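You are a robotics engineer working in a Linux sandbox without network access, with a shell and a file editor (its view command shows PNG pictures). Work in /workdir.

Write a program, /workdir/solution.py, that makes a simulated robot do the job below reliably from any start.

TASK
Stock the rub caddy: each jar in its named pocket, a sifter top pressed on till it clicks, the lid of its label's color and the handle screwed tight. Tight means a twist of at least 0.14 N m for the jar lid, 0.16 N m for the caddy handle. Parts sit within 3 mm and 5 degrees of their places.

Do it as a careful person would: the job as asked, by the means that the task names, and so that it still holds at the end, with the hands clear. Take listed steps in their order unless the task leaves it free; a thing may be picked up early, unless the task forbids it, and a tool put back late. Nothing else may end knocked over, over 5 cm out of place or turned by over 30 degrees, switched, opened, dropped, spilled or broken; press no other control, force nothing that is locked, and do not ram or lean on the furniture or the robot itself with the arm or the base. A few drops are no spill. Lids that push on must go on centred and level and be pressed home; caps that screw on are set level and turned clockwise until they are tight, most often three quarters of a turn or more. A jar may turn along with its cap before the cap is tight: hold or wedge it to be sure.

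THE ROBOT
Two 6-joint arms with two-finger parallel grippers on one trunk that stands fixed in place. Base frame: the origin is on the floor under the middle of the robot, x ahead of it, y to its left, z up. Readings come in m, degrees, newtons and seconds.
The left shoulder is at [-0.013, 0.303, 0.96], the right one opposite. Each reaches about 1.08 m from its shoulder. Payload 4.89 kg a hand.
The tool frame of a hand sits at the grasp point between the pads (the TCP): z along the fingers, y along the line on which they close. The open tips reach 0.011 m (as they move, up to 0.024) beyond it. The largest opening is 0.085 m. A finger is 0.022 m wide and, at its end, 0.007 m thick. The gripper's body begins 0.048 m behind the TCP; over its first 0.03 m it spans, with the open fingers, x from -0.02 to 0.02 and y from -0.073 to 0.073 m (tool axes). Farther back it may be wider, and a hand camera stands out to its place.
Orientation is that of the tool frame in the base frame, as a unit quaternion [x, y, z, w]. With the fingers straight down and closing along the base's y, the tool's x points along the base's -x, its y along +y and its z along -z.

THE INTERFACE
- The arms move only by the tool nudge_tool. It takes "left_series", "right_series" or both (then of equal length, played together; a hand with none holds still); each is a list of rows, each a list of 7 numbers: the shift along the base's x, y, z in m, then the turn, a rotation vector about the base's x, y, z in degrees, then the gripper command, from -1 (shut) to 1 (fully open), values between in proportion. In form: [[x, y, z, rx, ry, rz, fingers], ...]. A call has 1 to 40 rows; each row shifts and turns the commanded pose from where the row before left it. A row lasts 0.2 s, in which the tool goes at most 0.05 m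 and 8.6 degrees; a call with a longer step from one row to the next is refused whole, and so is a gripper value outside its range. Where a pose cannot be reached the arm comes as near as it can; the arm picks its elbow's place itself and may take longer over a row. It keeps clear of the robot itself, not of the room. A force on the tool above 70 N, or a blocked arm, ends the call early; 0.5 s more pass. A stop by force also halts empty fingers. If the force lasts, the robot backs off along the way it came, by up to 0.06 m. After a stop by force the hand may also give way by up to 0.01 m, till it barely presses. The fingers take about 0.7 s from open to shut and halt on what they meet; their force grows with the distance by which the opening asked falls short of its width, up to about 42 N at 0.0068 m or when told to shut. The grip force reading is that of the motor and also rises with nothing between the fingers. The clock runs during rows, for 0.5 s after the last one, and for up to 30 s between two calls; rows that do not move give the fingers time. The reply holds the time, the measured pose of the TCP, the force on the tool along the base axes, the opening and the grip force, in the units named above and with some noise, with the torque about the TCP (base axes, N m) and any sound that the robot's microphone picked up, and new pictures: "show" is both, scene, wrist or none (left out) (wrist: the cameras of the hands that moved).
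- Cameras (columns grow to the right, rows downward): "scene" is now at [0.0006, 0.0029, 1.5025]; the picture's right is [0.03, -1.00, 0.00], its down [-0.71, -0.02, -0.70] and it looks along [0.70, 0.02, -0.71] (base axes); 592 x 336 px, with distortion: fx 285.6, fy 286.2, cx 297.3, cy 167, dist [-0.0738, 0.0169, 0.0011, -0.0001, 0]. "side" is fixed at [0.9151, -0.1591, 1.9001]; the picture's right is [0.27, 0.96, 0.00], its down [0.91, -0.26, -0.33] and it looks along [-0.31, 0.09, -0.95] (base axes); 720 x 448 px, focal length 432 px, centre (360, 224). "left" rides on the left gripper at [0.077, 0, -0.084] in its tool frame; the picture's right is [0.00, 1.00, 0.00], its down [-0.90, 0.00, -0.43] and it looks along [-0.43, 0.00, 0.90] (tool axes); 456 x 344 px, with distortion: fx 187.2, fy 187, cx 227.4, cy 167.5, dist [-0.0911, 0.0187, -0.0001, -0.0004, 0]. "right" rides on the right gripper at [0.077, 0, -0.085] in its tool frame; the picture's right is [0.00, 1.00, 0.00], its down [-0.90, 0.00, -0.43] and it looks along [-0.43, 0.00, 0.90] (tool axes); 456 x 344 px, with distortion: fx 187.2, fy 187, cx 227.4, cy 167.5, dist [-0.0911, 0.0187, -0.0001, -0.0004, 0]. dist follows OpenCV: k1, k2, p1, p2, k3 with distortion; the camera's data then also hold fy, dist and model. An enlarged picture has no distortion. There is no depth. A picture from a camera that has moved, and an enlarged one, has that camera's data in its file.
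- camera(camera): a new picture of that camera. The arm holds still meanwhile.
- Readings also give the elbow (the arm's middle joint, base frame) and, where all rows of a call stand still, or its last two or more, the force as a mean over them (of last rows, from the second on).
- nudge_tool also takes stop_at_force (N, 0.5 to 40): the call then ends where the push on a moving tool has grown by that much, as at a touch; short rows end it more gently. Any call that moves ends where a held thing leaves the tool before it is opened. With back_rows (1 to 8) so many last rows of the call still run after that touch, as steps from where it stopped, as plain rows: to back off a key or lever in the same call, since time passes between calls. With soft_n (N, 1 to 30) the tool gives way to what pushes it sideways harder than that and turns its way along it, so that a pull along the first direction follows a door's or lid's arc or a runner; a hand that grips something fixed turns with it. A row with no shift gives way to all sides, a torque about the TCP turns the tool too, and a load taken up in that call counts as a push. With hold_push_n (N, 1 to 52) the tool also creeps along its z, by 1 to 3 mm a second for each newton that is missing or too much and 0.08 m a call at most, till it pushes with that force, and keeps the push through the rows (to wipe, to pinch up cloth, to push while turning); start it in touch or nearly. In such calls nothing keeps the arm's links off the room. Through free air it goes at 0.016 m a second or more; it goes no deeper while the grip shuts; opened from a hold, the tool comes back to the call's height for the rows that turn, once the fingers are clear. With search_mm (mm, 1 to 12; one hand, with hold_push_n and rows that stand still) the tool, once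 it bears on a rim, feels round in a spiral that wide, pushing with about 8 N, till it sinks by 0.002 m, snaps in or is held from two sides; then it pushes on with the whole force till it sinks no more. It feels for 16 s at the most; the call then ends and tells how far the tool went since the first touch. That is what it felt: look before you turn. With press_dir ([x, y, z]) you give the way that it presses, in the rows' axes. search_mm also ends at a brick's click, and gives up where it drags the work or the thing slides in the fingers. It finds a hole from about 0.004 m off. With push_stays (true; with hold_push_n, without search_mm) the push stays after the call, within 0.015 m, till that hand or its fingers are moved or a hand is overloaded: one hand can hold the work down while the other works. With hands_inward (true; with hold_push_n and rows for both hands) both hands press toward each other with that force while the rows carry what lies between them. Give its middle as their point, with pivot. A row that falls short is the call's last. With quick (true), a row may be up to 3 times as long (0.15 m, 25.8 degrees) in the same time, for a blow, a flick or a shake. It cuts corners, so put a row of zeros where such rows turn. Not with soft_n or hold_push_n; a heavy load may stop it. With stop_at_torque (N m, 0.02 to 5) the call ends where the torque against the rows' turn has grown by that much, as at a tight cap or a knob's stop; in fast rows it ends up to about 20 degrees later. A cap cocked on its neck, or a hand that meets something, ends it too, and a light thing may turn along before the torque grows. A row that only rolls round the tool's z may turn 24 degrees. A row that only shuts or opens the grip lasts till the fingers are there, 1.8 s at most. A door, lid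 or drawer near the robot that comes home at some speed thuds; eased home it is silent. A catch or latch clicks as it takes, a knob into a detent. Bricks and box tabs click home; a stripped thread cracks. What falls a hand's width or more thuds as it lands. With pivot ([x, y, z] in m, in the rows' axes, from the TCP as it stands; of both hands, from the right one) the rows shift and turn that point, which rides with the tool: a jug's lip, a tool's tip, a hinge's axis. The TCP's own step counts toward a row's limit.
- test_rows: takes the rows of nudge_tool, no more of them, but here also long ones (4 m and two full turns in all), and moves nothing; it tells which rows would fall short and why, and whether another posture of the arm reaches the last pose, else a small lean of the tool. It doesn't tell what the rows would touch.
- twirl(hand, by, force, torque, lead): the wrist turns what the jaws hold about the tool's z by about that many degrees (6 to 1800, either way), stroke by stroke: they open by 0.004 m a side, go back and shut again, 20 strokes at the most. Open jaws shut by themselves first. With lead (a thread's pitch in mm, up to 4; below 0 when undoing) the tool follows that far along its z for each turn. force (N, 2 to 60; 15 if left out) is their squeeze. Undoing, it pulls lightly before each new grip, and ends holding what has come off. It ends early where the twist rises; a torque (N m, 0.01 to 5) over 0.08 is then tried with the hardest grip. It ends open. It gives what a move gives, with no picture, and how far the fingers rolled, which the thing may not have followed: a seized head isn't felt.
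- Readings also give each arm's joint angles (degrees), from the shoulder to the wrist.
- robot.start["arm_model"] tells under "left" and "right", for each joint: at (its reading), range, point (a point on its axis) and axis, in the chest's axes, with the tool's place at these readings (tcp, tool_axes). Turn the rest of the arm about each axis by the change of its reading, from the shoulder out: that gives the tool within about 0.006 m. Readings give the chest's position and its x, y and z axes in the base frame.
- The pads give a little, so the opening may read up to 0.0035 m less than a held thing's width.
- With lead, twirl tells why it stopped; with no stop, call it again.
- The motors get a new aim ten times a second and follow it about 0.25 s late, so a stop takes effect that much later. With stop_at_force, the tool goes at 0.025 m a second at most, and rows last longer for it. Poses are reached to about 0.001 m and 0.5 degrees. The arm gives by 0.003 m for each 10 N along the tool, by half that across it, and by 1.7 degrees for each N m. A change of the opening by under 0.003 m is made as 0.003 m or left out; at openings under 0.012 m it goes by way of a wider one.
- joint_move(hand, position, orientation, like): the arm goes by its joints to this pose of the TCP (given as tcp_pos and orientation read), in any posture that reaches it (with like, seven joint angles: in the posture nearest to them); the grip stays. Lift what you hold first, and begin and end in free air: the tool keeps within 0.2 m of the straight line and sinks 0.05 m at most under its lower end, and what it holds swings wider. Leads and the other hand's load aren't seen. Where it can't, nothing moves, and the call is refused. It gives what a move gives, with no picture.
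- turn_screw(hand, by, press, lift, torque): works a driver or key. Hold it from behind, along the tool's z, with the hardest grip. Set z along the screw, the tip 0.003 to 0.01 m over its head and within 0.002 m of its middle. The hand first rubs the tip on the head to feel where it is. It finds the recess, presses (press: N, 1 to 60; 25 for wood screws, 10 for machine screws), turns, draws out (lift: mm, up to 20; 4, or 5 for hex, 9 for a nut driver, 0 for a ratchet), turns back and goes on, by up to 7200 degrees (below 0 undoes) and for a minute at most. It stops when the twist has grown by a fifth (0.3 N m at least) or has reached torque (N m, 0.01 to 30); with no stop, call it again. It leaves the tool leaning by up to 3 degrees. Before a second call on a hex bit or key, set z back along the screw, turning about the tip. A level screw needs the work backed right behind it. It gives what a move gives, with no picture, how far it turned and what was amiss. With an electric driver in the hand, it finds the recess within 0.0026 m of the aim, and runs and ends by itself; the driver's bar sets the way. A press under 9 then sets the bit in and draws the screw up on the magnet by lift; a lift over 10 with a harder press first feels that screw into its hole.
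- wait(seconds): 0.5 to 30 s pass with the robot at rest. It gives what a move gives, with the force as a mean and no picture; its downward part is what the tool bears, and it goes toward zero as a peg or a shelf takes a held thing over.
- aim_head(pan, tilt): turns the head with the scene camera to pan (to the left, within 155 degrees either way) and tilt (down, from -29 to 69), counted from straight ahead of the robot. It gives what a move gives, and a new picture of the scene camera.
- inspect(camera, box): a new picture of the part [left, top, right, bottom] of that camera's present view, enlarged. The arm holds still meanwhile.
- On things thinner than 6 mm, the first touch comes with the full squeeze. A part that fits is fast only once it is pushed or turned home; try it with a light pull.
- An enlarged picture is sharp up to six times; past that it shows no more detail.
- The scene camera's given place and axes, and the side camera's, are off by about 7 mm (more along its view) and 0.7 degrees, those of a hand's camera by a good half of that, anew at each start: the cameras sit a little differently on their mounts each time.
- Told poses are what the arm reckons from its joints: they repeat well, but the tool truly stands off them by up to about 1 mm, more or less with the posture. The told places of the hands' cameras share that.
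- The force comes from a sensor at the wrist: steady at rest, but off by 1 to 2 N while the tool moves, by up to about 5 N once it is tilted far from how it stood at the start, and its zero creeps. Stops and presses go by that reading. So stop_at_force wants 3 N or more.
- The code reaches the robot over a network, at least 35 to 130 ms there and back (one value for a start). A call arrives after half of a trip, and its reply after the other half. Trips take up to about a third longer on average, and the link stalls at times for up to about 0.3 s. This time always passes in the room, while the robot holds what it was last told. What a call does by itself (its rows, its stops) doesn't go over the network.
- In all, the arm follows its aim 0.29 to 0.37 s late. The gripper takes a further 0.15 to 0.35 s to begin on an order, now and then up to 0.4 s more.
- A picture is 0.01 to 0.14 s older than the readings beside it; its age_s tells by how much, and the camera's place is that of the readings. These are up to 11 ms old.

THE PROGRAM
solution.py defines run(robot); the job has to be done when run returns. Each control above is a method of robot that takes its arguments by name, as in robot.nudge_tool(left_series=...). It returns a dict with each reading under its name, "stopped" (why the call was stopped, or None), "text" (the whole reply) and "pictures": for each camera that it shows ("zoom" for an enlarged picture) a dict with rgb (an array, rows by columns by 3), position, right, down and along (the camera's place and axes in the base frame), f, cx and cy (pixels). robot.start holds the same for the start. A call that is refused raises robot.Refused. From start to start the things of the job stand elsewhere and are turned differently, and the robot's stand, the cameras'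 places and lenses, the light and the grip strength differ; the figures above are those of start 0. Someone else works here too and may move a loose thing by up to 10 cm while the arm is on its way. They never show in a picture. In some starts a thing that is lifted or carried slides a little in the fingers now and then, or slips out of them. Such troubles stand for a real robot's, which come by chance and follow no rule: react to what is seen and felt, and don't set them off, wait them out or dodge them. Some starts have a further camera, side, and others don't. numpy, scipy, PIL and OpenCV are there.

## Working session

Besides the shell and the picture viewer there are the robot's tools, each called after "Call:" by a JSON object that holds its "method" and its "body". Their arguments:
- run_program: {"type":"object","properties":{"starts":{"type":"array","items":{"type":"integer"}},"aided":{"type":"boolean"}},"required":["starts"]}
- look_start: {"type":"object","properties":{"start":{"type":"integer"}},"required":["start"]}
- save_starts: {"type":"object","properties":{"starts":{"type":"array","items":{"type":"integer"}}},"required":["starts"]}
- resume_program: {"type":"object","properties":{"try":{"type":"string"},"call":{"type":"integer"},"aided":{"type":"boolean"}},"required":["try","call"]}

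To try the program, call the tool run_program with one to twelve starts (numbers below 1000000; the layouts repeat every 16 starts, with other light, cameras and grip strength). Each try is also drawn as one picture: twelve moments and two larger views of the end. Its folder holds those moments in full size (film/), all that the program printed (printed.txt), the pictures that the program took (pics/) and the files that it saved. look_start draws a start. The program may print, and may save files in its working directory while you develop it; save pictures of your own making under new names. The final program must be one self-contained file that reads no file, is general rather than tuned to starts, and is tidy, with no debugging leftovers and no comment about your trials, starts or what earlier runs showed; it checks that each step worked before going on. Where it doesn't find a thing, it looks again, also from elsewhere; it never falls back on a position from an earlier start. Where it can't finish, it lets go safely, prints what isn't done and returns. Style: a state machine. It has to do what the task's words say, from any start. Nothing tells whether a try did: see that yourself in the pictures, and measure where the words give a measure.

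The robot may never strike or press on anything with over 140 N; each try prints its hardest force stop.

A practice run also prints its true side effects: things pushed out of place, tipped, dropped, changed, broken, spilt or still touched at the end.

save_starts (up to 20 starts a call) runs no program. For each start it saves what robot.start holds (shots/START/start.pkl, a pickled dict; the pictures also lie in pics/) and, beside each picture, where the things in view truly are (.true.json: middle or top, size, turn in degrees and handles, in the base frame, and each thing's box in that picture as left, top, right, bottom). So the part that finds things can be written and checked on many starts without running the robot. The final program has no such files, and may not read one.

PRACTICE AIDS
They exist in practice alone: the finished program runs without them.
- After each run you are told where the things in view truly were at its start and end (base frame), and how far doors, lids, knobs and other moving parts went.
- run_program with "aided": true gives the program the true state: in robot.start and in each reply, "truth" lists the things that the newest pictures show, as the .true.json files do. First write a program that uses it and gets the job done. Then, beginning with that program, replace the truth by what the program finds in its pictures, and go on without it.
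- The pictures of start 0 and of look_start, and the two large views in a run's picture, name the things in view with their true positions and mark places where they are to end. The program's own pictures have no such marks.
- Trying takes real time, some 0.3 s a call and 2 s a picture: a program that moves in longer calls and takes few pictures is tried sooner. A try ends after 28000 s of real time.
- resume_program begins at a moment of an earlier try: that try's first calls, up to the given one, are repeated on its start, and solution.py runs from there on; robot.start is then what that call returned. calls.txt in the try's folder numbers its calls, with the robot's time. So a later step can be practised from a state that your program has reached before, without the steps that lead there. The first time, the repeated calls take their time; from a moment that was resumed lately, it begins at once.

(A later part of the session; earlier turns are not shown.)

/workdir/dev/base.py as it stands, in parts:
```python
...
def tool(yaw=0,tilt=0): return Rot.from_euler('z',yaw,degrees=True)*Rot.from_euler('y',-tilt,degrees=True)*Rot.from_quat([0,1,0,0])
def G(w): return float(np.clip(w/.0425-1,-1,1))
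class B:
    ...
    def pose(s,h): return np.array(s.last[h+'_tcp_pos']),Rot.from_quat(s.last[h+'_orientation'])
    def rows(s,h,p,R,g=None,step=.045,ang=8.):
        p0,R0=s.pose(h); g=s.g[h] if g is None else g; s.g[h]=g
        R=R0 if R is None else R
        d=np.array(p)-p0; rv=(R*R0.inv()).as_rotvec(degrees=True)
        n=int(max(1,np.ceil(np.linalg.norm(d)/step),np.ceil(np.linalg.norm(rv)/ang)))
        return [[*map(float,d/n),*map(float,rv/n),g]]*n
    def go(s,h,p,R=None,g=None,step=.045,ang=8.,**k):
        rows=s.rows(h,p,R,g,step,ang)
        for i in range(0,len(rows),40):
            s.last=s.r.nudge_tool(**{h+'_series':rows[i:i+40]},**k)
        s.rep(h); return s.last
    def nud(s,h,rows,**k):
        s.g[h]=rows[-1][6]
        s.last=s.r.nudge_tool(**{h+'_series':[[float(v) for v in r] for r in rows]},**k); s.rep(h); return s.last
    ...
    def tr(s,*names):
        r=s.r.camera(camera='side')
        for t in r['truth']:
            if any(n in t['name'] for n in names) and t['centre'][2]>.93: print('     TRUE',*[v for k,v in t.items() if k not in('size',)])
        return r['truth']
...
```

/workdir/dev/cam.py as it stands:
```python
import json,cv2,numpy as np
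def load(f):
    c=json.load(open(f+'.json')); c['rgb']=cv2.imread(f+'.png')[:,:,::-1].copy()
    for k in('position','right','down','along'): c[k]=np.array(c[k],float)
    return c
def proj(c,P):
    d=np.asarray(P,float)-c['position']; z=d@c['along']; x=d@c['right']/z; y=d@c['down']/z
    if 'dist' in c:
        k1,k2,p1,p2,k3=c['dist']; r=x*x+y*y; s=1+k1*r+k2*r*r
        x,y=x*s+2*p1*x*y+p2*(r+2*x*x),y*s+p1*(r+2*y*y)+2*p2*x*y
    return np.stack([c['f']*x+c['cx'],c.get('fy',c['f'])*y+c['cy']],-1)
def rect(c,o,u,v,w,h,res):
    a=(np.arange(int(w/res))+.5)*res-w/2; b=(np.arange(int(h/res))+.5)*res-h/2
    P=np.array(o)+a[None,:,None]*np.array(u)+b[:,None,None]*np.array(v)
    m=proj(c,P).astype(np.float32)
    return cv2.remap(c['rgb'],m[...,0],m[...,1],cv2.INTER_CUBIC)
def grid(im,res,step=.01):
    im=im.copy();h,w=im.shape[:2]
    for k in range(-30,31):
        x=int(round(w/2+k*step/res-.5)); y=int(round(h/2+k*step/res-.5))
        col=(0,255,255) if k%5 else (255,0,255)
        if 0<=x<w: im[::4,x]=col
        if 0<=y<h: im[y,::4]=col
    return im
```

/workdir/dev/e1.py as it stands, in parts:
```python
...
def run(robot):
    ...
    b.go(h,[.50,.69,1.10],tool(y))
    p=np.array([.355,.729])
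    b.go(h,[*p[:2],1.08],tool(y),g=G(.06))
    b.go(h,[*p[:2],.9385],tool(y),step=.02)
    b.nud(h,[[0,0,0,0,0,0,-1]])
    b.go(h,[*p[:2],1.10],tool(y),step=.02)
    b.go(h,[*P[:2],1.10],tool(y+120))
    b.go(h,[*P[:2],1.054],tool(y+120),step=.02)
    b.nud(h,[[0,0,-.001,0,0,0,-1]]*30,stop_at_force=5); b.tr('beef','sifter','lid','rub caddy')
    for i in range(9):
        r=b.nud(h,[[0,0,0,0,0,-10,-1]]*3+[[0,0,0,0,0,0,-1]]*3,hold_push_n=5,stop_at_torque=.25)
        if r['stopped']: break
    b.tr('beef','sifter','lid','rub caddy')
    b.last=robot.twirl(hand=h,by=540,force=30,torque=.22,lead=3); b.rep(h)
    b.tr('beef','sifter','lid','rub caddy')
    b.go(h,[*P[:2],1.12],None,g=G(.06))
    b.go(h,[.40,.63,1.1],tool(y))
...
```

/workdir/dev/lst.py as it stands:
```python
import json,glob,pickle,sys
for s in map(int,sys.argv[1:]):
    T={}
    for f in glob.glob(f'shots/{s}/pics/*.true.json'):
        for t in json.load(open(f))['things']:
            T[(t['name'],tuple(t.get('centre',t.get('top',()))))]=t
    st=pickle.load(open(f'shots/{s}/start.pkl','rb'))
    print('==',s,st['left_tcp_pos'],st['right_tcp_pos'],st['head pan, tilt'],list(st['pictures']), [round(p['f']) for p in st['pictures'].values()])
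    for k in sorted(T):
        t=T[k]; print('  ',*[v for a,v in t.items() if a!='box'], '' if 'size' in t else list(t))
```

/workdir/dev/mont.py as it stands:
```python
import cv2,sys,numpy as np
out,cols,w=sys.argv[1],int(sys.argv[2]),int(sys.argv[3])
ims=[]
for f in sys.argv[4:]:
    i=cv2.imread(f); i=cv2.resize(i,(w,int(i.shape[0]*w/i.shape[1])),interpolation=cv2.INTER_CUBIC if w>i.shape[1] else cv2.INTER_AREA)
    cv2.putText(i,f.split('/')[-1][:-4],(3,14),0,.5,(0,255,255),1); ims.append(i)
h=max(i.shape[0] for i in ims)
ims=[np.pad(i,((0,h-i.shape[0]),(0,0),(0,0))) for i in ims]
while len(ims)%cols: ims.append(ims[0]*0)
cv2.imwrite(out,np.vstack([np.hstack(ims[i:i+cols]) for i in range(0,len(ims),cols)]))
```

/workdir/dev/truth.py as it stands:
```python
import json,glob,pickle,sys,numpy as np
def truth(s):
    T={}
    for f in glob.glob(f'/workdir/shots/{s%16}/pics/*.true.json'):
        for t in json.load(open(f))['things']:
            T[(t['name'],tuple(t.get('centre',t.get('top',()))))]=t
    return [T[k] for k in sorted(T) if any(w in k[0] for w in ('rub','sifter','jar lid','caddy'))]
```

Call:
{"method": "save_starts", "body": {"starts": [16,33,50,67,84,101,118,135,152,169,186,203,220,237,254,271,1000,5003,70006,900012]}}

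```text
shots/16: start.pkl, pics/000_scene.true.json, pics/000_right.true.json, pics/000_left.true.json, pics/000_side.true.json
shots/33: start.pkl, pics/000_scene.true.json, pics/000_right.true.json, pics/000_left.true.json, pics/000_side.true.json
shots/50: start.pkl, pics/000_scene.true.json, pics/000_right.true.json, pics/000_left.true.json, pics/000_side.true.json
shots/67: start.pkl, pics/000_scene.true.json, pics/000_right.true.json, pics/000_left.true.json, pics/000_side.true.json
shots/84: start.pkl, pics/000_scene.true.json, pics/000_right.true.json, pics/000_left.true.json, pics/000_side.true.json
shots/101: start.pkl, pics/000_scene.true.json, pics/000_right.true.json, pics/000_left.true.json, pics/000_side.true.json
shots/118: start.pkl, pics/000_scene.true.json, pics/000_right.true.json, pics/000_left.true.json, pics/000_side.true.json
shots/135: start.pkl, pics/000_scene.true.json, pics/000_right.true.json, pics/000_left.true.json, pics/000_side.true.json
shots/152: start.pkl, pics/000_scene.true.json, pics/000_right.true.json, pics/000_left.true.json, pics/000_side.true.json
shots/169: start.pkl, pics/000_scene.true.json, pics/000_right.true.json, pics/000_left.true.json, pics/000_side.true.json
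shots/186: start.pkl, pics/000_scene.true.json, pics/000_right.true.json, pics/000_left.true.json, pics/000_side.true.json
shots/203: start.pkl, pics/000_scene.true.json, pics/000_right.true.json, pics/000_left.true.json, pics/000_side.true.json
shots/220: start.pkl, pics/000_scene.true.json, pics/000_right.true.json, pics/000_left.true.json, pics/000_side.true.json
shots/237: start.pkl, pics/000_scene.true.json, pics/000_right.true.json, pics/000_left.true.json, pics/000_side.true.json
shots/254: start.pkl, pics/000_scene.true.json, pics/000_right.true.json, pics/000_left.true.json, pics/000_side.true.json
shots/271: start.pkl, pics/000_scene.true.json, pics/000_right.true.json, pics/000_left.true.json, pics/000_side.true.json
shots/1000: start.pkl, pics/000_scene.true.json, pics/000_right.true.json, pics/000_left.true.json, pics/000_side.true.json
shots/5003: start.pkl, pics/000_scene.true.json, pics/000_right.true.json, pics/000_left.true.json, pics/000_side.true.json
shots/70006: start.pkl, pics/000_scene.true.json, pics/000_right.true.json, pics/000_left.true.json, pics/000_side.true.json
shots/900012: start.pkl, pics/000_scene.true.json, pics/000_right.true.json, pics/000_left.true.json, pics/000_side.true.json
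```

```bash
cd /workdir; python3 dev/lst.py 0 16 | cut -c1-130| grep -E "==|rub"; python3 dev/lst.py 16 33 50 67 84 101 118 135 152 169 186 203 220 237 254 271 1000 5003 70006 900012 | grep -E "==|rub caddy" | cut -c1-140 | paste - - | cut -c1-8,60-190
python3 - <<'E'
import sys,glob,os; sys.path.insert(0,'dev')
from cam import *
from truth import *
tiles=[]
for d in sorted(glob.glob('shots/*'),key=lambda d:int(d[6:])):
    s=int(d[6:]); nm='side' if os.path.exists(d+'/pics/000_side.png') else 'scene'
    T=json.load(open(d+f'/pics/000_{nm}.true.json'))['things']
    c=[t for t in T if t['name']=='rub caddy'][0]; a=np.radians(c['yaw']); u=np.array([np.cos(a),np.sin(a),0]); v=np.array([u[1],-u[0],0])
    im=rect(load(d+'/pics/000_'+nm),[*c['centre'][:2],.96],u,v,.38,.11,.0015)[:,:,::-1]
    cam=load(d+'/pics/000_scene'); js=[]
    for n in('beef','pork','chicken','lamb'):
        t=[t for t in truth(s) if t['name'].startswith(n)][0]; q=proj(cam,t['centre']).astype(int)
        js.append(cv2.resize(cv2.getRectSubPix(cam['rgb'],(18,36),(float(q[0]),float(q[1]))),(36,im.shape[0]))[:,:,::-1])
    im=np.hstack([im]+js); cv2.putText(im,str(s),(2,10),0,.4,(0,255,255)); tiles.append(im)
cv2.imwrite('view/m.png',np.vstack([np.hstack(tiles[i:i+4]) for i in range(0,36,4)]))
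E
```

```text
== 0 [0.3836, 0.0597, 1.26] [0.4771, -0.2939, 1.2418] [1.9, 45.5] ['scene', 'right', 'left', 'side'] [286, 187, 187, 432]
   beef rub jar [0.691, -0.34, 0.958] [0.044, 0.044, 0.097] 68.0 0 [0.91, 1.007] 
   chicken rub jar [0.814, -0.336, 0.958] [0.044, 0.044, 0.097] -101.0 0 [0.91, 1.007] 
   lamb rub jar [0.857, 0.134, 0.958] [0.044, 0.044, 0.097] -3.0 0 [0.91, 1.007] 
   pork rub jar [0.74, 0.071, 0.958] [0.044, 0.044, 0.097] 132.0 0 [0.91, 1.007] 
   rub caddy [0.891, -0.1, 0.935] [0.36, 0.09, 0.05] -90.0 0 [0.91, 0.96] 
== 16 [0.4668, 0.0864, 1.191] [0.4339, -0.3555, 1.2376] [-17.1, 27.8] ['scene', 'right', 'left', 'side'] [302, 187, 187, 470]
   beef rub jar [0.691, -0.34, 0.958] [0.044, 0.044, 0.097] 68.0 0 [0.91, 1.007] 
   chicken rub jar [0.814, -0.336, 0.958] [0.044, 0.044, 0.097] -101.0 0 [0.91, 1.007] 
   lamb rub jar [0.857, 0.134, 0.958] [0.044, 0.044, 0.097] -3.0 0 [0.91, 1.007] 
   pork rub jar [0.74, 0.071, 0.958] [0.044, 0.044, 0.097] 132.0 0 [0.91, 1.007] 
   rub caddy [0.891, -0.1, 0.935] [0.36, 0.09, 0.05] -90.0 0 [0.91, 0.96] 
== 16 [07.1, 27.8] ['scene', 'right', 'left', 'side'] [302, 187, 187, 470]	   rub caddy [0.891, -0.1, 0.935] [0.36, 0.09, 0.05] -90.0 0 [0.
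== 33 [00, 41.6] ['scene', 'right', 'left', 'side'] [236, 187, 187, 484]	   rub caddy [0.585, 0.588, 0.935] [0.36, 0.09, 0.05] -45.0 0 [0.9
== 50 [0.4, 40.8] ['scene', 'right', 'left', 'side'] [219, 187, 187, 462]	   rub caddy [0.841, -0.05, 0.935] [0.36, 0.09, 0.05] -90.0 0 [0.
== 67 [0.2, 36.4] ['scene', 'right', 'left', 'side'] [221, 187, 187, 615]	   rub caddy [0.932, -0.058, 0.935] [0.36, 0.09, 0.05] 94.0 0 [0.
== 84 [01, 36.9] ['scene', 'right', 'left', 'side'] [247, 187, 187, 456]	   rub caddy [0.914, -0.088, 0.935] [0.36, 0.09, 0.05] 90.0 0 [0.9
== 101 [-0.5, 38.8] ['scene', 'right', 'left', 'side'] [292, 187, 187, 498]	   rub caddy [0.841, -0.05, 0.935] [0.36, 0.09, 0.05] -90.0 0 [
== 118 [.6, 35.6] ['scene', 'right', 'left', 'side'] [222, 187, 187, 506]	   rub caddy [0.974, -0.056, 0.935] [0.36, 0.09, 0.05] -101.0 0 [
== 135 [-35.2, 39.0] ['scene', 'right', 'left', 'side'] [275, 187, 187, 615]	   rub caddy [0.7, -0.508, 0.935] [0.36, 0.09, 0.05] -138.0 0 
== 152 [0.7, 34.7] ['scene', 'right', 'left', 'side'] [249, 187, 187, 588]	   rub caddy [0.618, 0.615, 0.935] [0.36, 0.09, 0.05] -46.0 0 [0
== 169 [4, 42.8] ['scene', 'right', 'left', 'side'] [235, 187, 187, 529]	   rub caddy [0.673, 0.619, 0.935] [0.36, 0.09, 0.05] 133.0 0 [0.9
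== 186 [-7.0, 38.2] ['scene', 'right', 'left', 'side'] [253, 187, 187, 525]	   rub caddy [0.871, -0.09, 0.935] [0.36, 0.09, 0.05] -84.0 0 [
== 203 [-8.3, 36.6] ['scene', 'right', 'left', 'side'] [285, 187, 187, 460]	   rub caddy [0.935, -0.184, 0.935] [0.36, 0.09, 0.05] 87.0 0 [
== 220 [-15.0, 39.3] ['scene', 'right', 'left', 'side'] [257, 187, 187, 407]	   rub caddy [0.921, -0.149, 0.935] [0.36, 0.09, 0.05] 89.0 0 
== 237 [12.1, 37.8] ['scene', 'right', 'left', 'side'] [249, 187, 187, 505]	   rub caddy [0.87, -0.172, 0.935] [0.36, 0.09, 0.05] -81.0 0 [
== 254 [[-43.1, 39.6] ['scene', 'right', 'left', 'side'] [263, 187, 187, 425]	   rub caddy [0.669, -0.582, 0.935] [0.36, 0.09, 0.05] -127.0
== 271 [3, 34.6] ['scene', 'right', 'left', 'side'] [295, 187, 187, 413]	   rub caddy [0.933, -0.048, 0.935] [0.36, 0.09, 0.05] -76.0 0 [0.
== 1000 41.2, 38.0] ['scene', 'right', 'left', 'side'] [232, 187, 187, 422]	   rub caddy [0.618, 0.615, 0.935] [0.36, 0.09, 0.05] -46.0 0 [
== 5003 10.0, 37.7] ['scene', 'right', 'left', 'side'] [295, 187, 187, 526]	   rub caddy [0.935, -0.184, 0.935] [0.36, 0.09, 0.05] 87.0 0 [
== 70006 [-7.7, 35.1] ['scene', 'right', 'left', 'side'] [227, 187, 187, 533]	   rub caddy [0.974, -0.056, 0.935] [0.36, 0.09, 0.05] -101.0
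== 90001] [-14.3, 39.0] ['scene', 'right', 'left', 'side'] [271, 187, 187, 447]	   rub caddy [0.921, -0.149, 0.935] [0.36, 0.09, 0.05] 89.0
```

View /workdir/view/m.png

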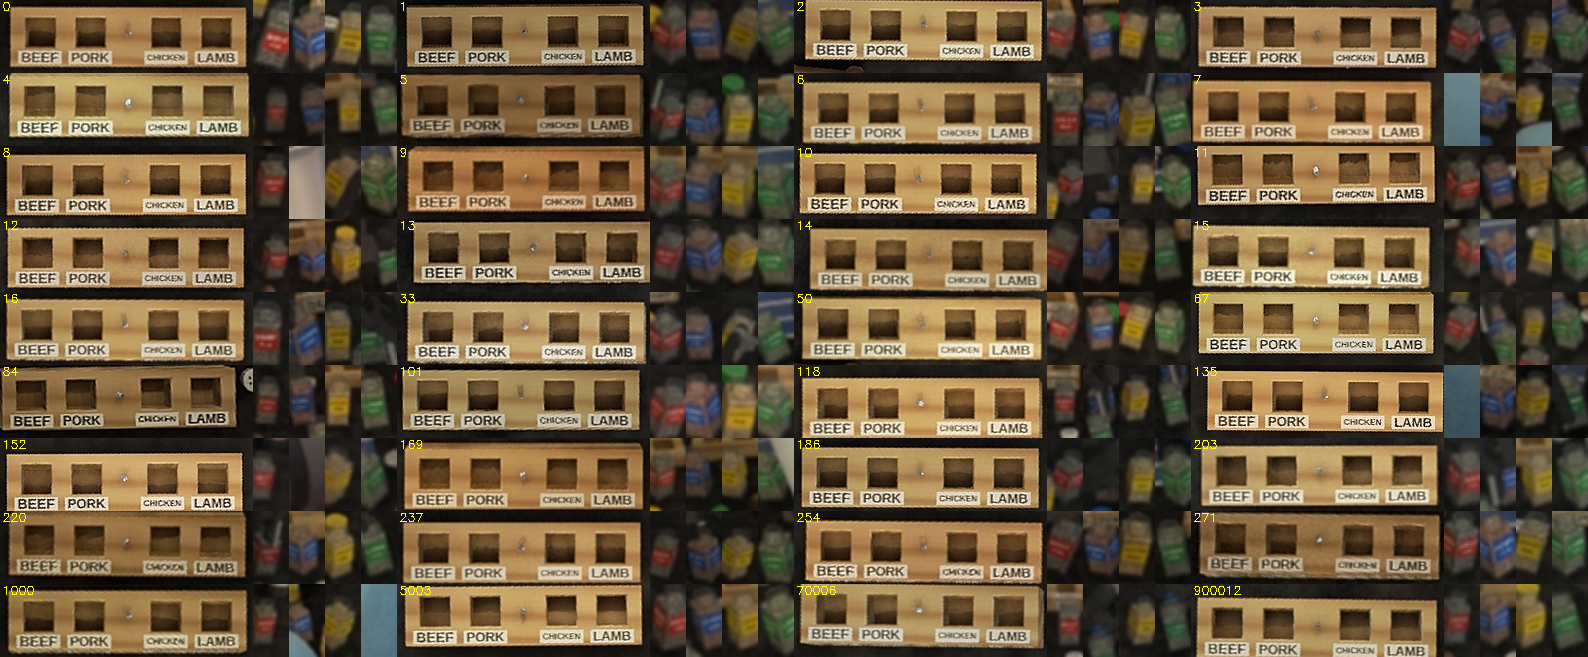

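```bash
cd /workdir; cat >> dev/base.py <<'E'
def TIP(w): return float(np.interp(w,[0,.02,.036,.044,.06,.085],[.0243,.0243,.0232,.0222,.0193,.011]))
def at(P,R,q): return np.array(P)-R.apply(q)
def fine(b,h,p,R,**k):
    b.go(h,p,R,**k)
    for i in range(2):
        p0,R0=b.pose(h)
        if np.linalg.norm(p0-p)<.0004: break
        b.go(h,p,R)
Z=lambda g,n=1:[[0,0,0,0,0,0,g]]*n
E
cat > dev/e1.py <<'E'
def run(robot):
    b=B(robot); h='right'; TH=35
    b.go('left',[.38,.42,1.26],tool())
    y=-22; R=tool(y,TH); q=[0,0,.008]
    b.go(h,at([.691,-.34,1.1],R,q),R,g=G(.062))
    fine(b,h,at([.691,-.34,.978],R,q),R,step=.02,show='wrist')
    b.nud(h,Z(-1),show='wrist')
    b.go(h,at([.691,-.34,1.11],R,q),R,step=.02,show='wrist')
    R=tool(0,TH); P=np.array([.899,-.1575,0])
    b.go(h,at([*P[:2],1.10],R,q),R,step=.03)
    fine(b,h,at([*P[:2],1.035],R,q),R,step=.02,show='wrist')
    b.nud(h,[[0,0,-.004,0,0,0,-1]]*20,stop_at_force=6); b.tr('beef','rub caddy')
    b.nud(h,Z(G(.06)))
    b.go(h,at([*P[:2],1.09],R,q),R,show='wrist')
    R=tool(20,TH); q=[.0095,0,TIP(.036)]; p=[.791,-.026]
    b.go(h,at([*p,1.05],R,q),R,g=G(.036))
    b.go(h,at([.75,-.08,.95],R,q),R)
    b.go(h,at([.75,-.08,.92],R,q),R)
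    b.nud(h,[[0,0,-.001,0,0,0,G(.036)]]*20,stop_at_force=4); print('touch',b.pose(h)[0]+R.apply([.011,0,TIP(.036)]))
    b.go(h,at([.75,-.08,.95],R,q),R,g=G(.052))
    b.go(h,at([*p,.95],R,q),R,show='wrist')
    fine(b,h,at([*p,.9125],R,q),R,step=.02)
    b.nud(h,Z(-1),show='wrist')
    b.go(h,at([*p,1.06],R,q),R,step=.02,show='wrist'); b.tr('sifter')
    b.go(h,at([*P[:2],1.06],R,q),R)
    for d in [(0,0),(0,.5),(0,1),(0,2),(0,-.5),(0,-1),(0,-2),(1,0),(2,0),(-1,0),(-2,0)]:
        print('OFF',d)
        fine(b,h,at([P[0]+d[0]/1e3,P[1]+d[1]/1e3,1.025],R,q),R)
        b.nud(h,[[0,0,-.001,0,0,0,-1]]*12,stop_at_force=4); b.tr('sifter','beef')
        b.nud(h,[[0,0,.008,0,0,0,-1]])
    fine(b,h,at([P[0]+.002,P[1]+.002,1.023],R,q),R,show='wrist')
    b.nud(h,Z(-1,5),hold_push_n=28,search_mm=5,press_dir=[0,0,-1]); b.tr('sifter','beef','rub caddy')
    b.nud(h,Z(G(.052)))
    b.go(h,at([*P[:2],1.08],R,q),R,g=G(.06),show='wrist'); b.tr('sifter','beef','rub caddy')
E
cat dev/base.py dev/e1.py > solution.py
```

```text
(no output)
```

Call:
{"method": "run_program", "body": {"starts": [0], "aided": true}}

```text
start 0: the program ran to its end; ended at 118 s after 94 calls; force stops 0; side effects: none; picture: runs/008_start0/film.png
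truly, at the start (base frame, m): rub caddy middle [0.891, -0.1, 0.935], turned -90.0 degrees; beef rub jar middle [0.691, -0.34, 0.958], turned 68.0 degrees; pork rub jar middle [0.74, 0.071, 0.958], turned 132.0 degrees; chicken rub jar middle [0.814, -0.336, 0.958], turned -101.0 degrees; lamb rub jar middle [0.857, 0.134, 0.958], turned -3.0 degrees; sifter top middle [0.994, -0.015, 0.914], turned 171.0 degrees; jar lid middle [0.669, -0.133, 0.92], turned 100.0 degrees; sifter top middle [0.791, -0.026, 0.914], turned -120.0 degrees; jar lid middle [0.752, -0.174, 0.92], turned -14.0 degrees; sifter top middle [0.912, -0.333, 0.914], turned -77.0 degrees; jar lid middle [0.705, -0.257, 0.92], turned -147.0 degrees; sifter top middle [0.624, -0.256, 0.915], turned -4.0 degrees; jar lid middle [0.696, -0.06, 0.92], turned -70.0 degrees; caddy handle middle [0.803, -0.232, 0.925], turned 88.0 degrees
truly, at the end (base frame, m): rub caddy middle [0.889, -0.101, 0.935], turned -90.0 degrees; beef rub jar middle [0.895, -0.159, 0.97], turned 89.0 degrees; pork rub jar middle [0.74, 0.071, 0.958], turned 132.0 degrees; chicken rub jar middle [0.814, -0.336, 0.958], turned -101.0 degrees; lamb rub jar middle [0.857, 0.134, 0.958], turned -3.0 degrees; sifter top middle [0.994, -0.015, 0.914], turned 171.0 degrees; jar lid middle [0.669, -0.133, 0.92], turned 100.0 degrees; sifter top middle [1.045, -0.172, 0.914], turned -75.0 degrees; jar lid middle [0.752, -0.174, 0.92], turned -14.0 degrees; sifter top middle [0.912, -0.333, 0.914], turned -77.0 degrees; jar lid middle [0.705, -0.257, 0.92], turned -147.0 degrees; sifter top middle [0.624, -0.256, 0.915], turned -4.0 degrees; jar lid middle [0.696, -0.06, 0.92], turned -70.0 degrees; caddy handle middle [0.803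, -0.232, 0.925], turned 88.0 degrees; bowl of soapy water middle [1.11, -0.13, 0.944], turned 0.0 degrees; cutlery drawer middle [0.856, 0.05, 0.758], slid to 0.0 (shut 0.0, open 0.425)
truly, parts that move: corner drawer slides from 0 (shut) to 425 (open) mm: 0 at the start, 0 to 0 on the way, 0 at the end; head of the pepper mill turns from 0 (shut) to 3600 (open) degrees: 0 at the start, 0 to 0 on the way, 0 at the end; cutlery drawer slides from 0 (shut) to 425 (open) mm: 0 at the start, 0 to 0 on the way, 0 at the end
928, 1.033]
     TRUE sifter top [0.9, -0.157, 1.028] -108.0 42 [1.008, 1.049]
91.4 r [0.8952, -0.1589, 1.0547] yaw 20.2 F [-0.1, 1.6, -0.7] T [-0.15, -0.1, -0.15] w 0.0352 gf 42.0 J6 -11.4
OFF (-1, 0)
92.4 r [0.8928, -0.1595, 1.0494] yaw 20.2 F [0.4, 1.4, -0.1] T [-0.15, 0.01, -0.11] w 0.0352 gf 42.0 J6 -11.4
94.2 r [0.8928, -0.1589, 1.0477] yaw 20.2 F [0.6, 1.9, 1.3] T [-0.12, -0.01, -0.11] w 0.0352 gf 41.7 J6 -11.3 stopped in row 6 (right hand): the force on the tool changed by as much as was asked; 
     TRUE beef rub jar [0.889, -0.159, 0.981] 90.0 13 [0.928, 1.033]
     TRUE sifter top [0.898, -0.158, 1.029] -108.0 42 [1.008, 1.049]
95.2 r [0.8928, -0.1591, 1.0552] yaw 20.2 F [-0.2, 1.3, -0.8] T [-0.1, -0.09, -0.11] w 0.0352 gf 41.8 J6 -11.4
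OFF (-2, 0)
96.2 r [0.892, -0.1589, 1.0503] yaw 19.7 F [-0.4, 1.3, -0.6] T [-0.12, -0.11, -0.11] w 0.0352 gf 41.7 J6 -10.9
97.1 r [0.892, -0.1601, 1.0489] yaw 20.1 F [-0.3, 1.8, 0.2] T [-0.16, -0.05, -0.12] w 0.0352 gf 41.8 J6 -11.5
98.1 r [0.891, -0.1594, 1.0498] yaw 20.2 F [0.1, 1.4, -0.4] T [-0.14, -0.03, -0.1] w 0.0352 gf 41.3 J6 -11.4
99.8 r [0.8913, -0.1591, 1.0486] yaw 20.1 F [0.9, 1.6, 1.3] T [-0.11, -0.08, -0.12] w 0.0352 gf 41.8 J6 -11.3 stopped in row 6 (right hand): the force on the tool changed by as much as was asked; 
     TRUE beef rub jar [0.89, -0.159, 0.981] 90.0 12 [0.929, 1.033]
     TRUE sifter top [0.896, -0.158, 1.03] -108.0 42 [1.009, 1.05]
100.8 r [0.8912, -0.1593, 1.056] yaw 20.2 F [-0.1, 1.7, -0.8] T [-0.15, -0.09, -0.14] w 0.0352 gf 42.2 J6 -11.4
101.8 r [0.8961, -0.1576, 1.0481] yaw 19.7 F [-0.4, 1.6, -0.5] T [-0.16, -0.11, -0.12] w 0.0352 gf 41.5 J6 -10.8
102.8 r [0.8958, -0.1572, 1.0472] yaw 20.1 F [-0.2, 1.0, -0.3] T [-0.09, -0.06, -0.08] w 0.0352 gf 41.8 J6 -11.3
113.9 r [0.9156, -0.1522, 1.0119] yaw 17.5 F [1.4, 4.4, 24.0] T [-0.42, -0.09, -0.11] w 0.0352 gf 42.4 J6 -7.7 the right tool went since the first touch: [0.0194, 0.0048, -0.0339]
     TRUE rub caddy [0.889, -0.101, 0.935] -90.0 0 [0.91, 0.96]
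     TRUE beef rub jar [0.895, -0.159, 0.97] 90.0 0 [0.922, 1.019]
     TRUE sifter top [0.924, -0.15, 0.998] -93.0 70 [0.973, 1.024]
116.3 r [0.9161, -0.1519, 1.0117] yaw 17.4 F [-0.8, 1.2, -0.1] T [-0.11, -0.11, -0.14] w 0.0524 gf 0.1 J6 -7.7
117.7 r [0.893, -0.1603, 1.0898] yaw 19.8 F [0.6, 1.3, -0.7] T [-0.12, -0.01, -0.09] w 0.0604 gf 0.1 J6 -11.2
     TRUE rub caddy [0.889, -0.101, 0.935] -90.0 0 [0.91, 0.96]
     TRUE beef rub jar [0.895, -0.159, 0.97] 89.0 0 [0.922, 1.019]
```

```bash
cd /workdir; d=$(ls -d runs/* | tail -1); cat $d/printed.txt | sed 's/(right hand): the force on the tool changed by as much as was asked//; s/ J6 [-0-9.]*//; s/ gf [0-9.]*//; s/ T \[[^]]*\]//' | cut -c1-330 | head -95
```

```text
2.6 l [0.3794, 0.4189, 1.26] yaw -0.0 F [0.3, -0.6, 0.1] w 0.0852
4.7 r [0.6858, -0.3385, 1.1062] yaw -21.8 F [-1.9, 1.4, 0.5] w 0.0624
6.8 r [0.687, -0.3379, 0.9848] yaw -22.4 F [-1.0, 1.2, 0.6] w 0.0624
7.8 r [0.6871, -0.3389, 0.9846] yaw -21.8 F [-0.9, 0.8, 0.4] w 0.0624
8.8 r [0.6859, -0.3379, 0.9847] yaw -21.8 F [-0.7, 0.4, 0.1] w 0.0624
11.0 r [0.6859, -0.338, 0.9847] yaw -21.8 F [-0.8, 0.1, 0.0] w 0.044
13.2 r [0.6873, -0.3384, 1.1155] yaw -22.3 F [-0.7, 0.5, -2.5] w 0.044
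16.0 r [0.8946, -0.1568, 1.106] yaw 0.2 F [-1.1, 0.7, -2.2] w 0.044
17.6 r [0.8939, -0.1574, 1.0421] yaw 0.2 F [-0.6, 0.9, -1.8] w 0.044
18.5 r [0.8941, -0.1574, 1.0416] yaw -0.4 F [-0.9, 1.3, -1.7] w 0.044
20.4 r [0.8946, -0.1576, 1.0239] yaw -0.3 F [-1.2, 0.9, -1.6] w 0.044 stopped in row 7 ; 
     TRUE rub caddy [0.891, -0.1, 0.935] -90.0 0 [0.91, 0.96]
     TRUE beef rub jar [0.9, -0.158, 0.993] 90.0 3 [0.943, 1.042]
22.0 r [0.8946, -0.1575, 1.0241] yaw -0.3 F [-0.6, 1.4, -0.4] w 0.0604
23.1 r [0.8937, -0.1576, 1.0963] yaw -0.3 F [-0.3, 1.1, -0.2] w 0.0604
24.7 r [0.7863, -0.0286, 1.0745] yaw 20.3 F [0.0, 1.4, -0.3] w 0.0364
26.1 r [0.7453, -0.0821, 0.9748] yaw 20.0 F [-0.3, 1.5, 0.0] w 0.0364
27.1 r [0.744, -0.082, 0.9452] yaw 20.0 F [0.2, 1.6, 0.1] w 0.0364
30.3 r [0.7443, -0.0822, 0.9357] yaw 20.1 F [0.4, 1.7, 0.7] w 0.0364 stopped in row 13 ; 
touch [ 0.7483372  -0.08073058  0.91038633]
31.9 r [0.7454, -0.0809, 0.9745] yaw 20.1 F [0.3, 1.1, -0.9] w 0.0524
33.1 r [0.785, -0.0282, 0.9747] yaw 20.0 F [-0.3, 0.4, -0.1] w 0.0524
34.2 r [0.7859, -0.0282, 0.9368] yaw 20.0 F [0.2, 1.5, -0.1] w 0.0524
36.5 r [0.7858, -0.0281, 0.9367] yaw 20.0 F [0.4, 1.2, 0.3] w 0.0355
38.9 r [0.7862, -0.028, 1.0846] yaw 20.0 F [-0.5, 1.4, -0.8] w 0.0355
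     TRUE sifter top [0.792, -0.026, 1.062] -120.0 0 [1.058, 1.067]
40.6 r [0.8944, -0.159, 1.0844] yaw 19.9 F [0.1, 1.4, -0.6] w 0.0355
OFF (0, 0)
41.7 r [0.8931, -0.1591, 1.0561] yaw 20.0 F [-0.1, 1.6, 11.4] w 0.0355
42.7 r [0.8943, -0.1583, 1.0522] yaw 20.2 F [2.5, 3.8, 14.5] w 0.0352
43.7 r [0.8937, -0.1589, 1.05] yaw 19.5 F [1.8, 5.6, 15.2] w 0.0352
45.9 r [0.8942, -0.1594, 1.0461] yaw 19.5 F [1.2, 3.6, 1.5] w 0.0352 stopped in row 8 ; 
     TRUE beef rub jar [0.888, -0.159, 0.98] 90.0 14 [0.928, 1.033]
     TRUE sifter top [0.899, -0.158, 1.027] -108.0 42 [1.007, 1.048]
46.9 r [0.8934, -0.1606, 1.053] yaw 19.5 F [-0.2, 1.3, -1.1] w 0.0352
OFF (0, 0.5)
47.8 r [0.8942, -0.1592, 1.05] yaw 20.0 F [-0.4, 0.9, -0.6] w 0.0352
48.8 r [0.8931, -0.1591, 1.0489] yaw 20.0 F [0.0, 0.7, -0.1] w 0.0352
49.7 r [0.8942, -0.1591, 1.0499] yaw 20.1 F [0.4, 1.3, -0.5] w 0.0352
51.9 r [0.8945, -0.1587, 1.0461] yaw 20.0 F [1.3, 1.8, 1.1] w 0.0352 stopped in row 8 ; 
     TRUE beef rub jar [0.889, -0.159, 0.981] 90.0 14 [0.928, 1.033]
     TRUE sifter top [0.9, -0.157, 1.027] -108.0 42 [1.007, 1.048]
52.9 r [0.8945, -0.1589, 1.0535] yaw 20.0 F [0.0, 1.4, -0.8] w 0.0352
OFF (0, 1)
53.9 r [0.8935, -0.158, 1.0498] yaw 20.1 F [-0.2, 1.1, -0.2] w 0.0352
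54.8 r [0.8936, -0.1582, 1.0498] yaw 20.1 F [-0.1, 1.1, -0.2] w 0.0352
55.8 r [0.8936, -0.1583, 1.0497] yaw 20.0 F [0.3, 1.3, -0.3] w 0.0352
57.8 r [0.8937, -0.1581, 1.0465] yaw 20.0 F [1.1, 1.9, 1.0] w 0.0352 stopped in row 7 ; 
     TRUE beef rub jar [0.889, -0.159, 0.981] 90.0 13 [0.928, 1.033]
     TRUE sifter top [0.899, -0.157, 1.028] -108.0 42 [1.007, 1.048]
58.8 r [0.8939, -0.1581, 1.0541] yaw 20.0 F [0.3, 1.7, -0.8] w 0.0352
OFF (0, 2)
59.8 r [0.894, -0.1578, 1.0496] yaw 20.0 F [-0.3, 1.2, -0.3] w 0.0352
60.7 r [0.894, -0.1576, 1.0495] yaw 20.0 F [-0.1, 1.3, 0.0] w 0.0352
62.8 r [0.8943, -0.1574, 1.0468] yaw 20.1 F [1.0, 1.9, 0.9] w 0.0352 stopped in row 8 ; 
     TRUE beef rub jar [0.889, -0.159, 0.981] 90.0 13 [0.928, 1.033]
     TRUE sifter top [0.899, -0.156, 1.028] -108.0 42 [1.007, 1.048]
63.8 r [0.8936, -0.1576, 1.0538] yaw 20.0 F [0.0, 1.1, -0.9] w 0.0352
OFF (0, -0.5)
65.1 r [0.8936, -0.1598, 1.0503] yaw 20.1 F [0.3, 1.6, -0.2] w 0.0352
66.2 r [0.8935, -0.1597, 1.0487] yaw 20.1 F [0.1, 1.5, 0.0] w 0.0352
67.2 r [0.8948, -0.1607, 1.0498] yaw 20.0 F [-0.6, 1.1, -0.5] w 0.0352
69.1 r [0.8946, -0.1605, 1.0479] yaw 20.0 F [0.4, 2.0, 0.8] w 0.0352 stopped in row 7 ; 
     TRUE beef rub jar [0.889, -0.159, 0.981] 90.0 13 [0.928, 1.033]
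     TRUE sifter top [0.9, -0.159, 1.029] -108.0 42 [1.009, 1.05]
70.1 r [0.8945, -0.1606, 1.0557] yaw 20.0 F [-0.1, 1.3, -0.7] w 0.0352
OFF (0, -1)
71.0 r [0.8937, -0.1604, 1.05] yaw 19.5 F [0.0, 1.0, -0.1] w 0.0352
72.0 r [0.8937, -0.1604, 1.049] yaw 20.1 F [-0.4, 0.8, 0.0] w 0.0352
72.9 r [0.8936, -0.1606, 1.0497] yaw 20.1 F [-0.1, 1.0, -0.1] w 0.0352
74.7 r [0.8938, -0.1602, 1.0484] yaw 20.0 F [0.6, 1.8, 1.1] w 0.0352 stopped in row 6 ; 
     TRUE beef rub jar [0.889, -0.159, 0.981] 90.0 13 [0.928, 1.033]
     TRUE sifter top [0.899, -0.159, 1.029] -108.0 42 [1.009, 1.05]
75.7 r [0.8939, -0.1603, 1.0559] yaw 20.1 F [0.0, 1.2, -0.7] w 0.0352
OFF (0, -2)
76.7 r [0.8937, -0.1611, 1.0499] yaw 20.1 F [0.1, 1.4, -0.4] w 0.0352
77.6 r [0.8938, -0.1611, 1.0497] yaw 20.1 F [0.1, 1.5, -0.2] w 0.0352
79.2 r [0.8939, -0.1609, 1.0487] yaw 20.2 F [0.8, 1.9, 0.6] w 0.0352 stopped in row 5 ; 
     TRUE beef rub jar [0.889, -0.159, 0.981] 90.0 13 [0.928, 1.033]
     TRUE sifter top [0.899, -0.16, 1.03] -108.0 42 [1.01, 1.051]
80.2 r [0.8939, -0.1616, 1.0563] yaw 20.1 F [0.3, 1.4, -0.6] w 0.0352
OFF (1, 0)
81.2 r [0.8947, -0.1591, 1.0499] yaw 19.7 F [-0.1, 1.2, -0.4] w 0.0352
82.1 r [0.8946, -0.159, 1.0501] yaw 20.1 F [-0.2, 0.8, -0.1] w 0.0352
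83.1 r [0.8946, -0.1601, 1.0489] yaw 20.1 F [-0.3, 0.8, -0.2] w 0.0352
84.7 r [0.8947, -0.1598, 1.0479] yaw 20.1 F [-0.1, 1.4, 0.6] w 0.0352 stopped in row 5 ; 
     TRUE beef rub jar [0.889, -0.159, 0.981] 90.0 13 [0.928, 1.033]
     TRUE sifter top [0.9, -0.159, 1.029] -108.0 42 [1.009, 1.05]
85.7 r [0.8945, -0.1598, 1.0556] yaw 20.2 F [0.3, 1.0, -1.0] w 0.0352
OFF (2, 0)
86.6 r [0.8964, -0.1598, 1.0503] yaw 20.2 F [-0.2, 1.2, -0.3] w 0.0352
87.6 r [0.8963, -0.1597, 1.0492] yaw 19.7 F [0.0, 1.6, 0.2] w 0.0352
88.5 r [0.8953, -0.1586, 1.049] yaw 20.1 F [0.1, 1.2, -0.7] w 0.0352
90.4 r [0.8951, -0.1584, 1.0471] yaw 20.1 F [0.4, 1.7, 0.5] w 0.0352 stopped in row 7 ; 
     TRUE beef rub jar [0.889, -0.159, 0.981] 90.0 13 [0.928, 1.033]
```

```bash
cd /workdir; d=runs/008_start0; ls $d/pics/*_right.png | tr '\n' ' '; python3 dev/mont.py view/m.png 3 500 $(ls $d/pics/*_right.png | sed -n '3p;5,6p;9,11p')
```

```text
runs/008_start0/pics/000_right.png runs/008_start0/pics/003_right.png runs/008_start0/pics/007_right.png runs/008_start0/pics/008_right.png runs/008_start0/pics/011_right.png runs/008_start0/pics/017_right.png runs/008_start0/pics/025_right.png runs/008_start0/pics/027_right.png runs/008_start0/pics/029_right.png runs/008_start0/pics/105_right.png runs/008_start0/pics/112_right.png 
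```

View /workdir/view/m.png

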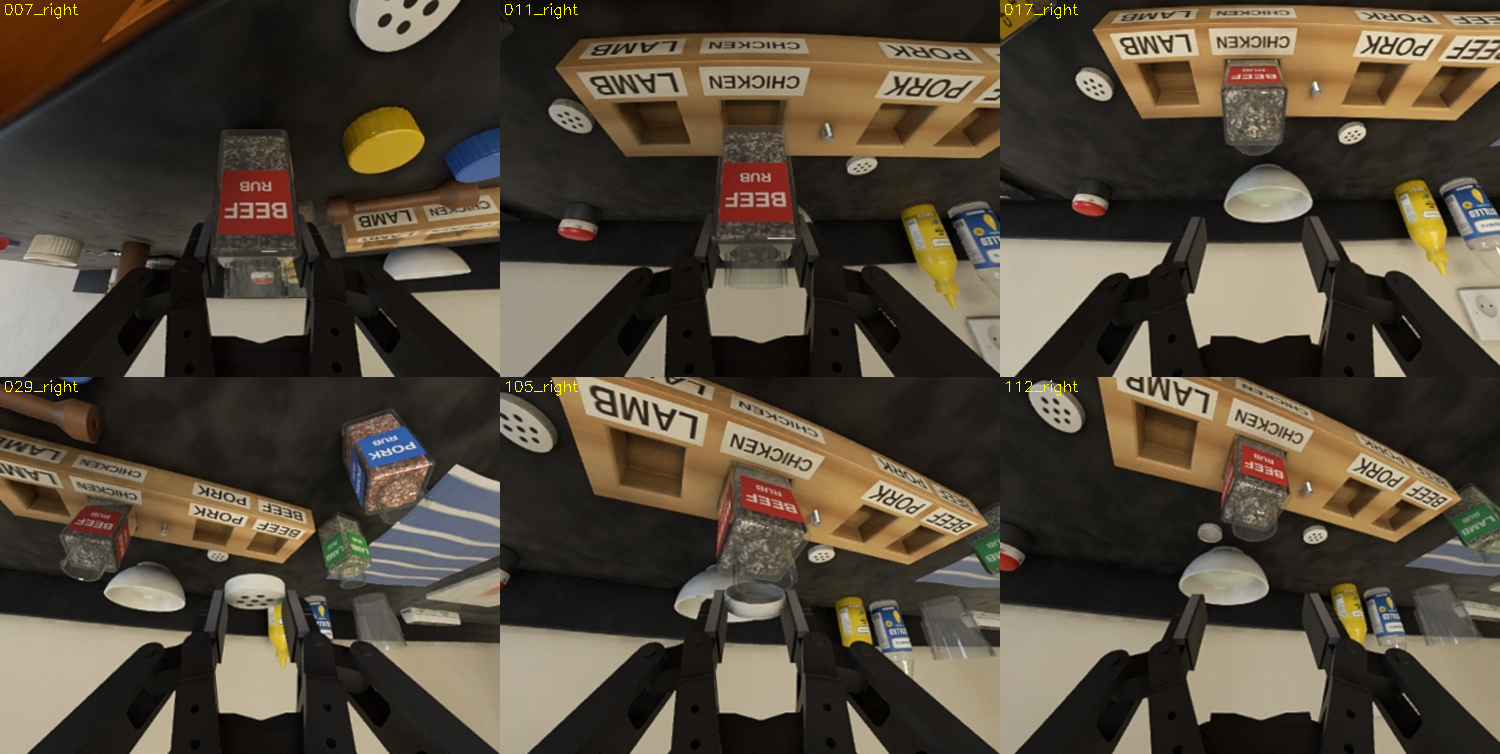

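```bash
cd /workdir; sed -n 8,11p runs/008_start0/calls.txt; cat >> dev/base.py <<'E'
class C(B):
    def __init__(s,robot,g=1):
        B.__init__(s,robot,g); s.c={h:s.pose(h) for h in('left','right')}; s.q=False
    def rep(s,h):
        if s.q: return
        l=s.last; p,R=s.pose(h); e=(p-s.c[h][0])*1e3; er=(R*s.c[h][1].inv()).as_rotvec(degrees=True)
        extra=[x[:120] for x in l['text'].split('\n') if not x.startswith(('t:','left_','right_','chest','head pan','left joints allow','right joints allow'))]
        print(l['t'],p,'err',e.round(1),er.round(1),'F',l[h+'_ft_force'],'Tz',l[h+'_wrist_torque'][2],'w',l[h+'_width'],*[x[:18] if x.startswith('stopped in') else x for x in extra])
    def nud(s,h,rows,**k):
        s.g[h]=rows[-1][6]
        s.last=s.r.nudge_tool(**{h+'_series':[[float(v) for v in r] for r in rows]},**k)
        p,R=s.c[h]; piv=np.array(k.get('pivot',[0,0,0.])); q=R.inv().apply(piv); P=p+piv
        for r in rows: P=P+r[:3]; R=Rot.from_rotvec(r[3:6],degrees=True)*R
        s.c[h]=(P-R.apply(q),R); s.rep(h)
        if 'search_mm' in k or 'soft_n' in k or 'stop_at_torque' in k and s.last['stopped']: s.c[h]=s.pose(h)
        elif s.last['stopped'] or 'hold_push_n' in k: s.c[h]=(np.array([*s.c[h][0][:2],s.pose(h)[0][2]]),R)
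        return s.last
    def go(s,h,p,R=None,g=None,step=.045,ang=8.,**k):
        p0,R0=s.c[h]; g=s.g[h] if g is None else g
        R=R0 if R is None else R
        d=np.array(p)-p0; rv=(R*R0.inv()).as_rotvec(degrees=True)
        n=int(max(1,np.ceil(np.linalg.norm(d)/step),np.ceil(np.linalg.norm(rv)/ang)))
        return s.nud(h,[[*(d/n),*(rv/n),g]]*n,**k)
    def tr(s,*names):
        r=s.r.camera(camera='side')
        T=[t for t in r['truth'] if any(n in t['name'] for n in names) and t['centre'][2]>.93]
        print('     TRUE',*['%s %s y%d t%d %s;'%(t['name'][:7],t['centre'],t['yaw'],t['tilt'],t['foot_top_z']) for t in T])
        return r['truth']
E
cat > dev/e1.py <<'E'
def run(robot):
    b=C(robot,-1); h='right'; TH=35
    q=[0,0,.008]; R=tool(0,TH); P=np.array([.898,-.1575,0]); DN=[0,0,-1]
    for d in [(-1,0),(1,0),(-3,0),(-1,2),(3,3)]:
        print('JAR',d)
        b.go(h,at([P[0]+d[0]/1e3,P[1]+d[1]/1e3,1.033],R,q),R,step=.02)
        if d[0]<3:
            b.nud(h,[[0,0,-.004,0,0,0,-1]]*13,stop_at_force=12); b.tr('beef','rub caddy')
        else:
            b.nud(h,Z(-1,5),hold_push_n=14,search_mm=5,press_dir=DN); b.tr('beef','rub caddy')
            break
        b.q=True; b.go(h,b.c[h][0]*[1,1,0]+[0,0,1.045],R,step=.015); b.q=False
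    b.nud(h,Z(G(.06)))
    b.go(h,at([*P[:2],1.09],R,q),R)
    jar=[t for t in b.tr('beef') if 'beef' in t['name']][0]
    if jar['foot_top_z'][0]>.923: return
    P=np.array(jar['centre'])
    R=tool(20,TH); q=[.0095,0,TIP(.036)]; p=[.791,-.026]
    b.go(h,at([*p,1.05],R,q),R,g=G(.052))
    b.go(h,at([*p,.9125],R,q),R,step=.02)
    b.nud(h,Z(G(.0345)))
    b.go(h,at([*p,1.06],R,q),R,step=.02); b.tr('sifter')
    b.go(h,at([*P[:2],1.06],R,q),R); g=G(.0345)
    for d in [(0,0),(0,1),(0,2),(0,-1),(0,-2),(1,0),(2,0),(-1,0),(-2,0)]:
        print('OFF',d); b.q=True
        b.go(h,at([P[0]+d[0]/1e3,P[1]+d[1]/1e3,1.024],R,q),R); b.q=False
        b.nud(h,[[0,0,-.001,0,0,0,g]]*11,stop_at_force=3); b.tr('sifter','beef')
        b.q=True; b.nud(h,[[0,0,.009,0,0,0,g]]); b.q=False
    b.go(h,at([P[0]+.002,P[1]+.002,1.023],R,q),R,g=-1,show='wrist')
    b.nud(h,Z(-1,5),hold_push_n=28,search_mm=5,press_dir=[0,0,-1]); b.tr('sifter','beef','rub caddy')
E
cat dev/base.py dev/e1.py > solution.py
```

```text
8 16.0 s nudge_tool
9 17.6 s nudge_tool
10 18.5 s nudge_tool
11 20.4 s nudge_tool
```

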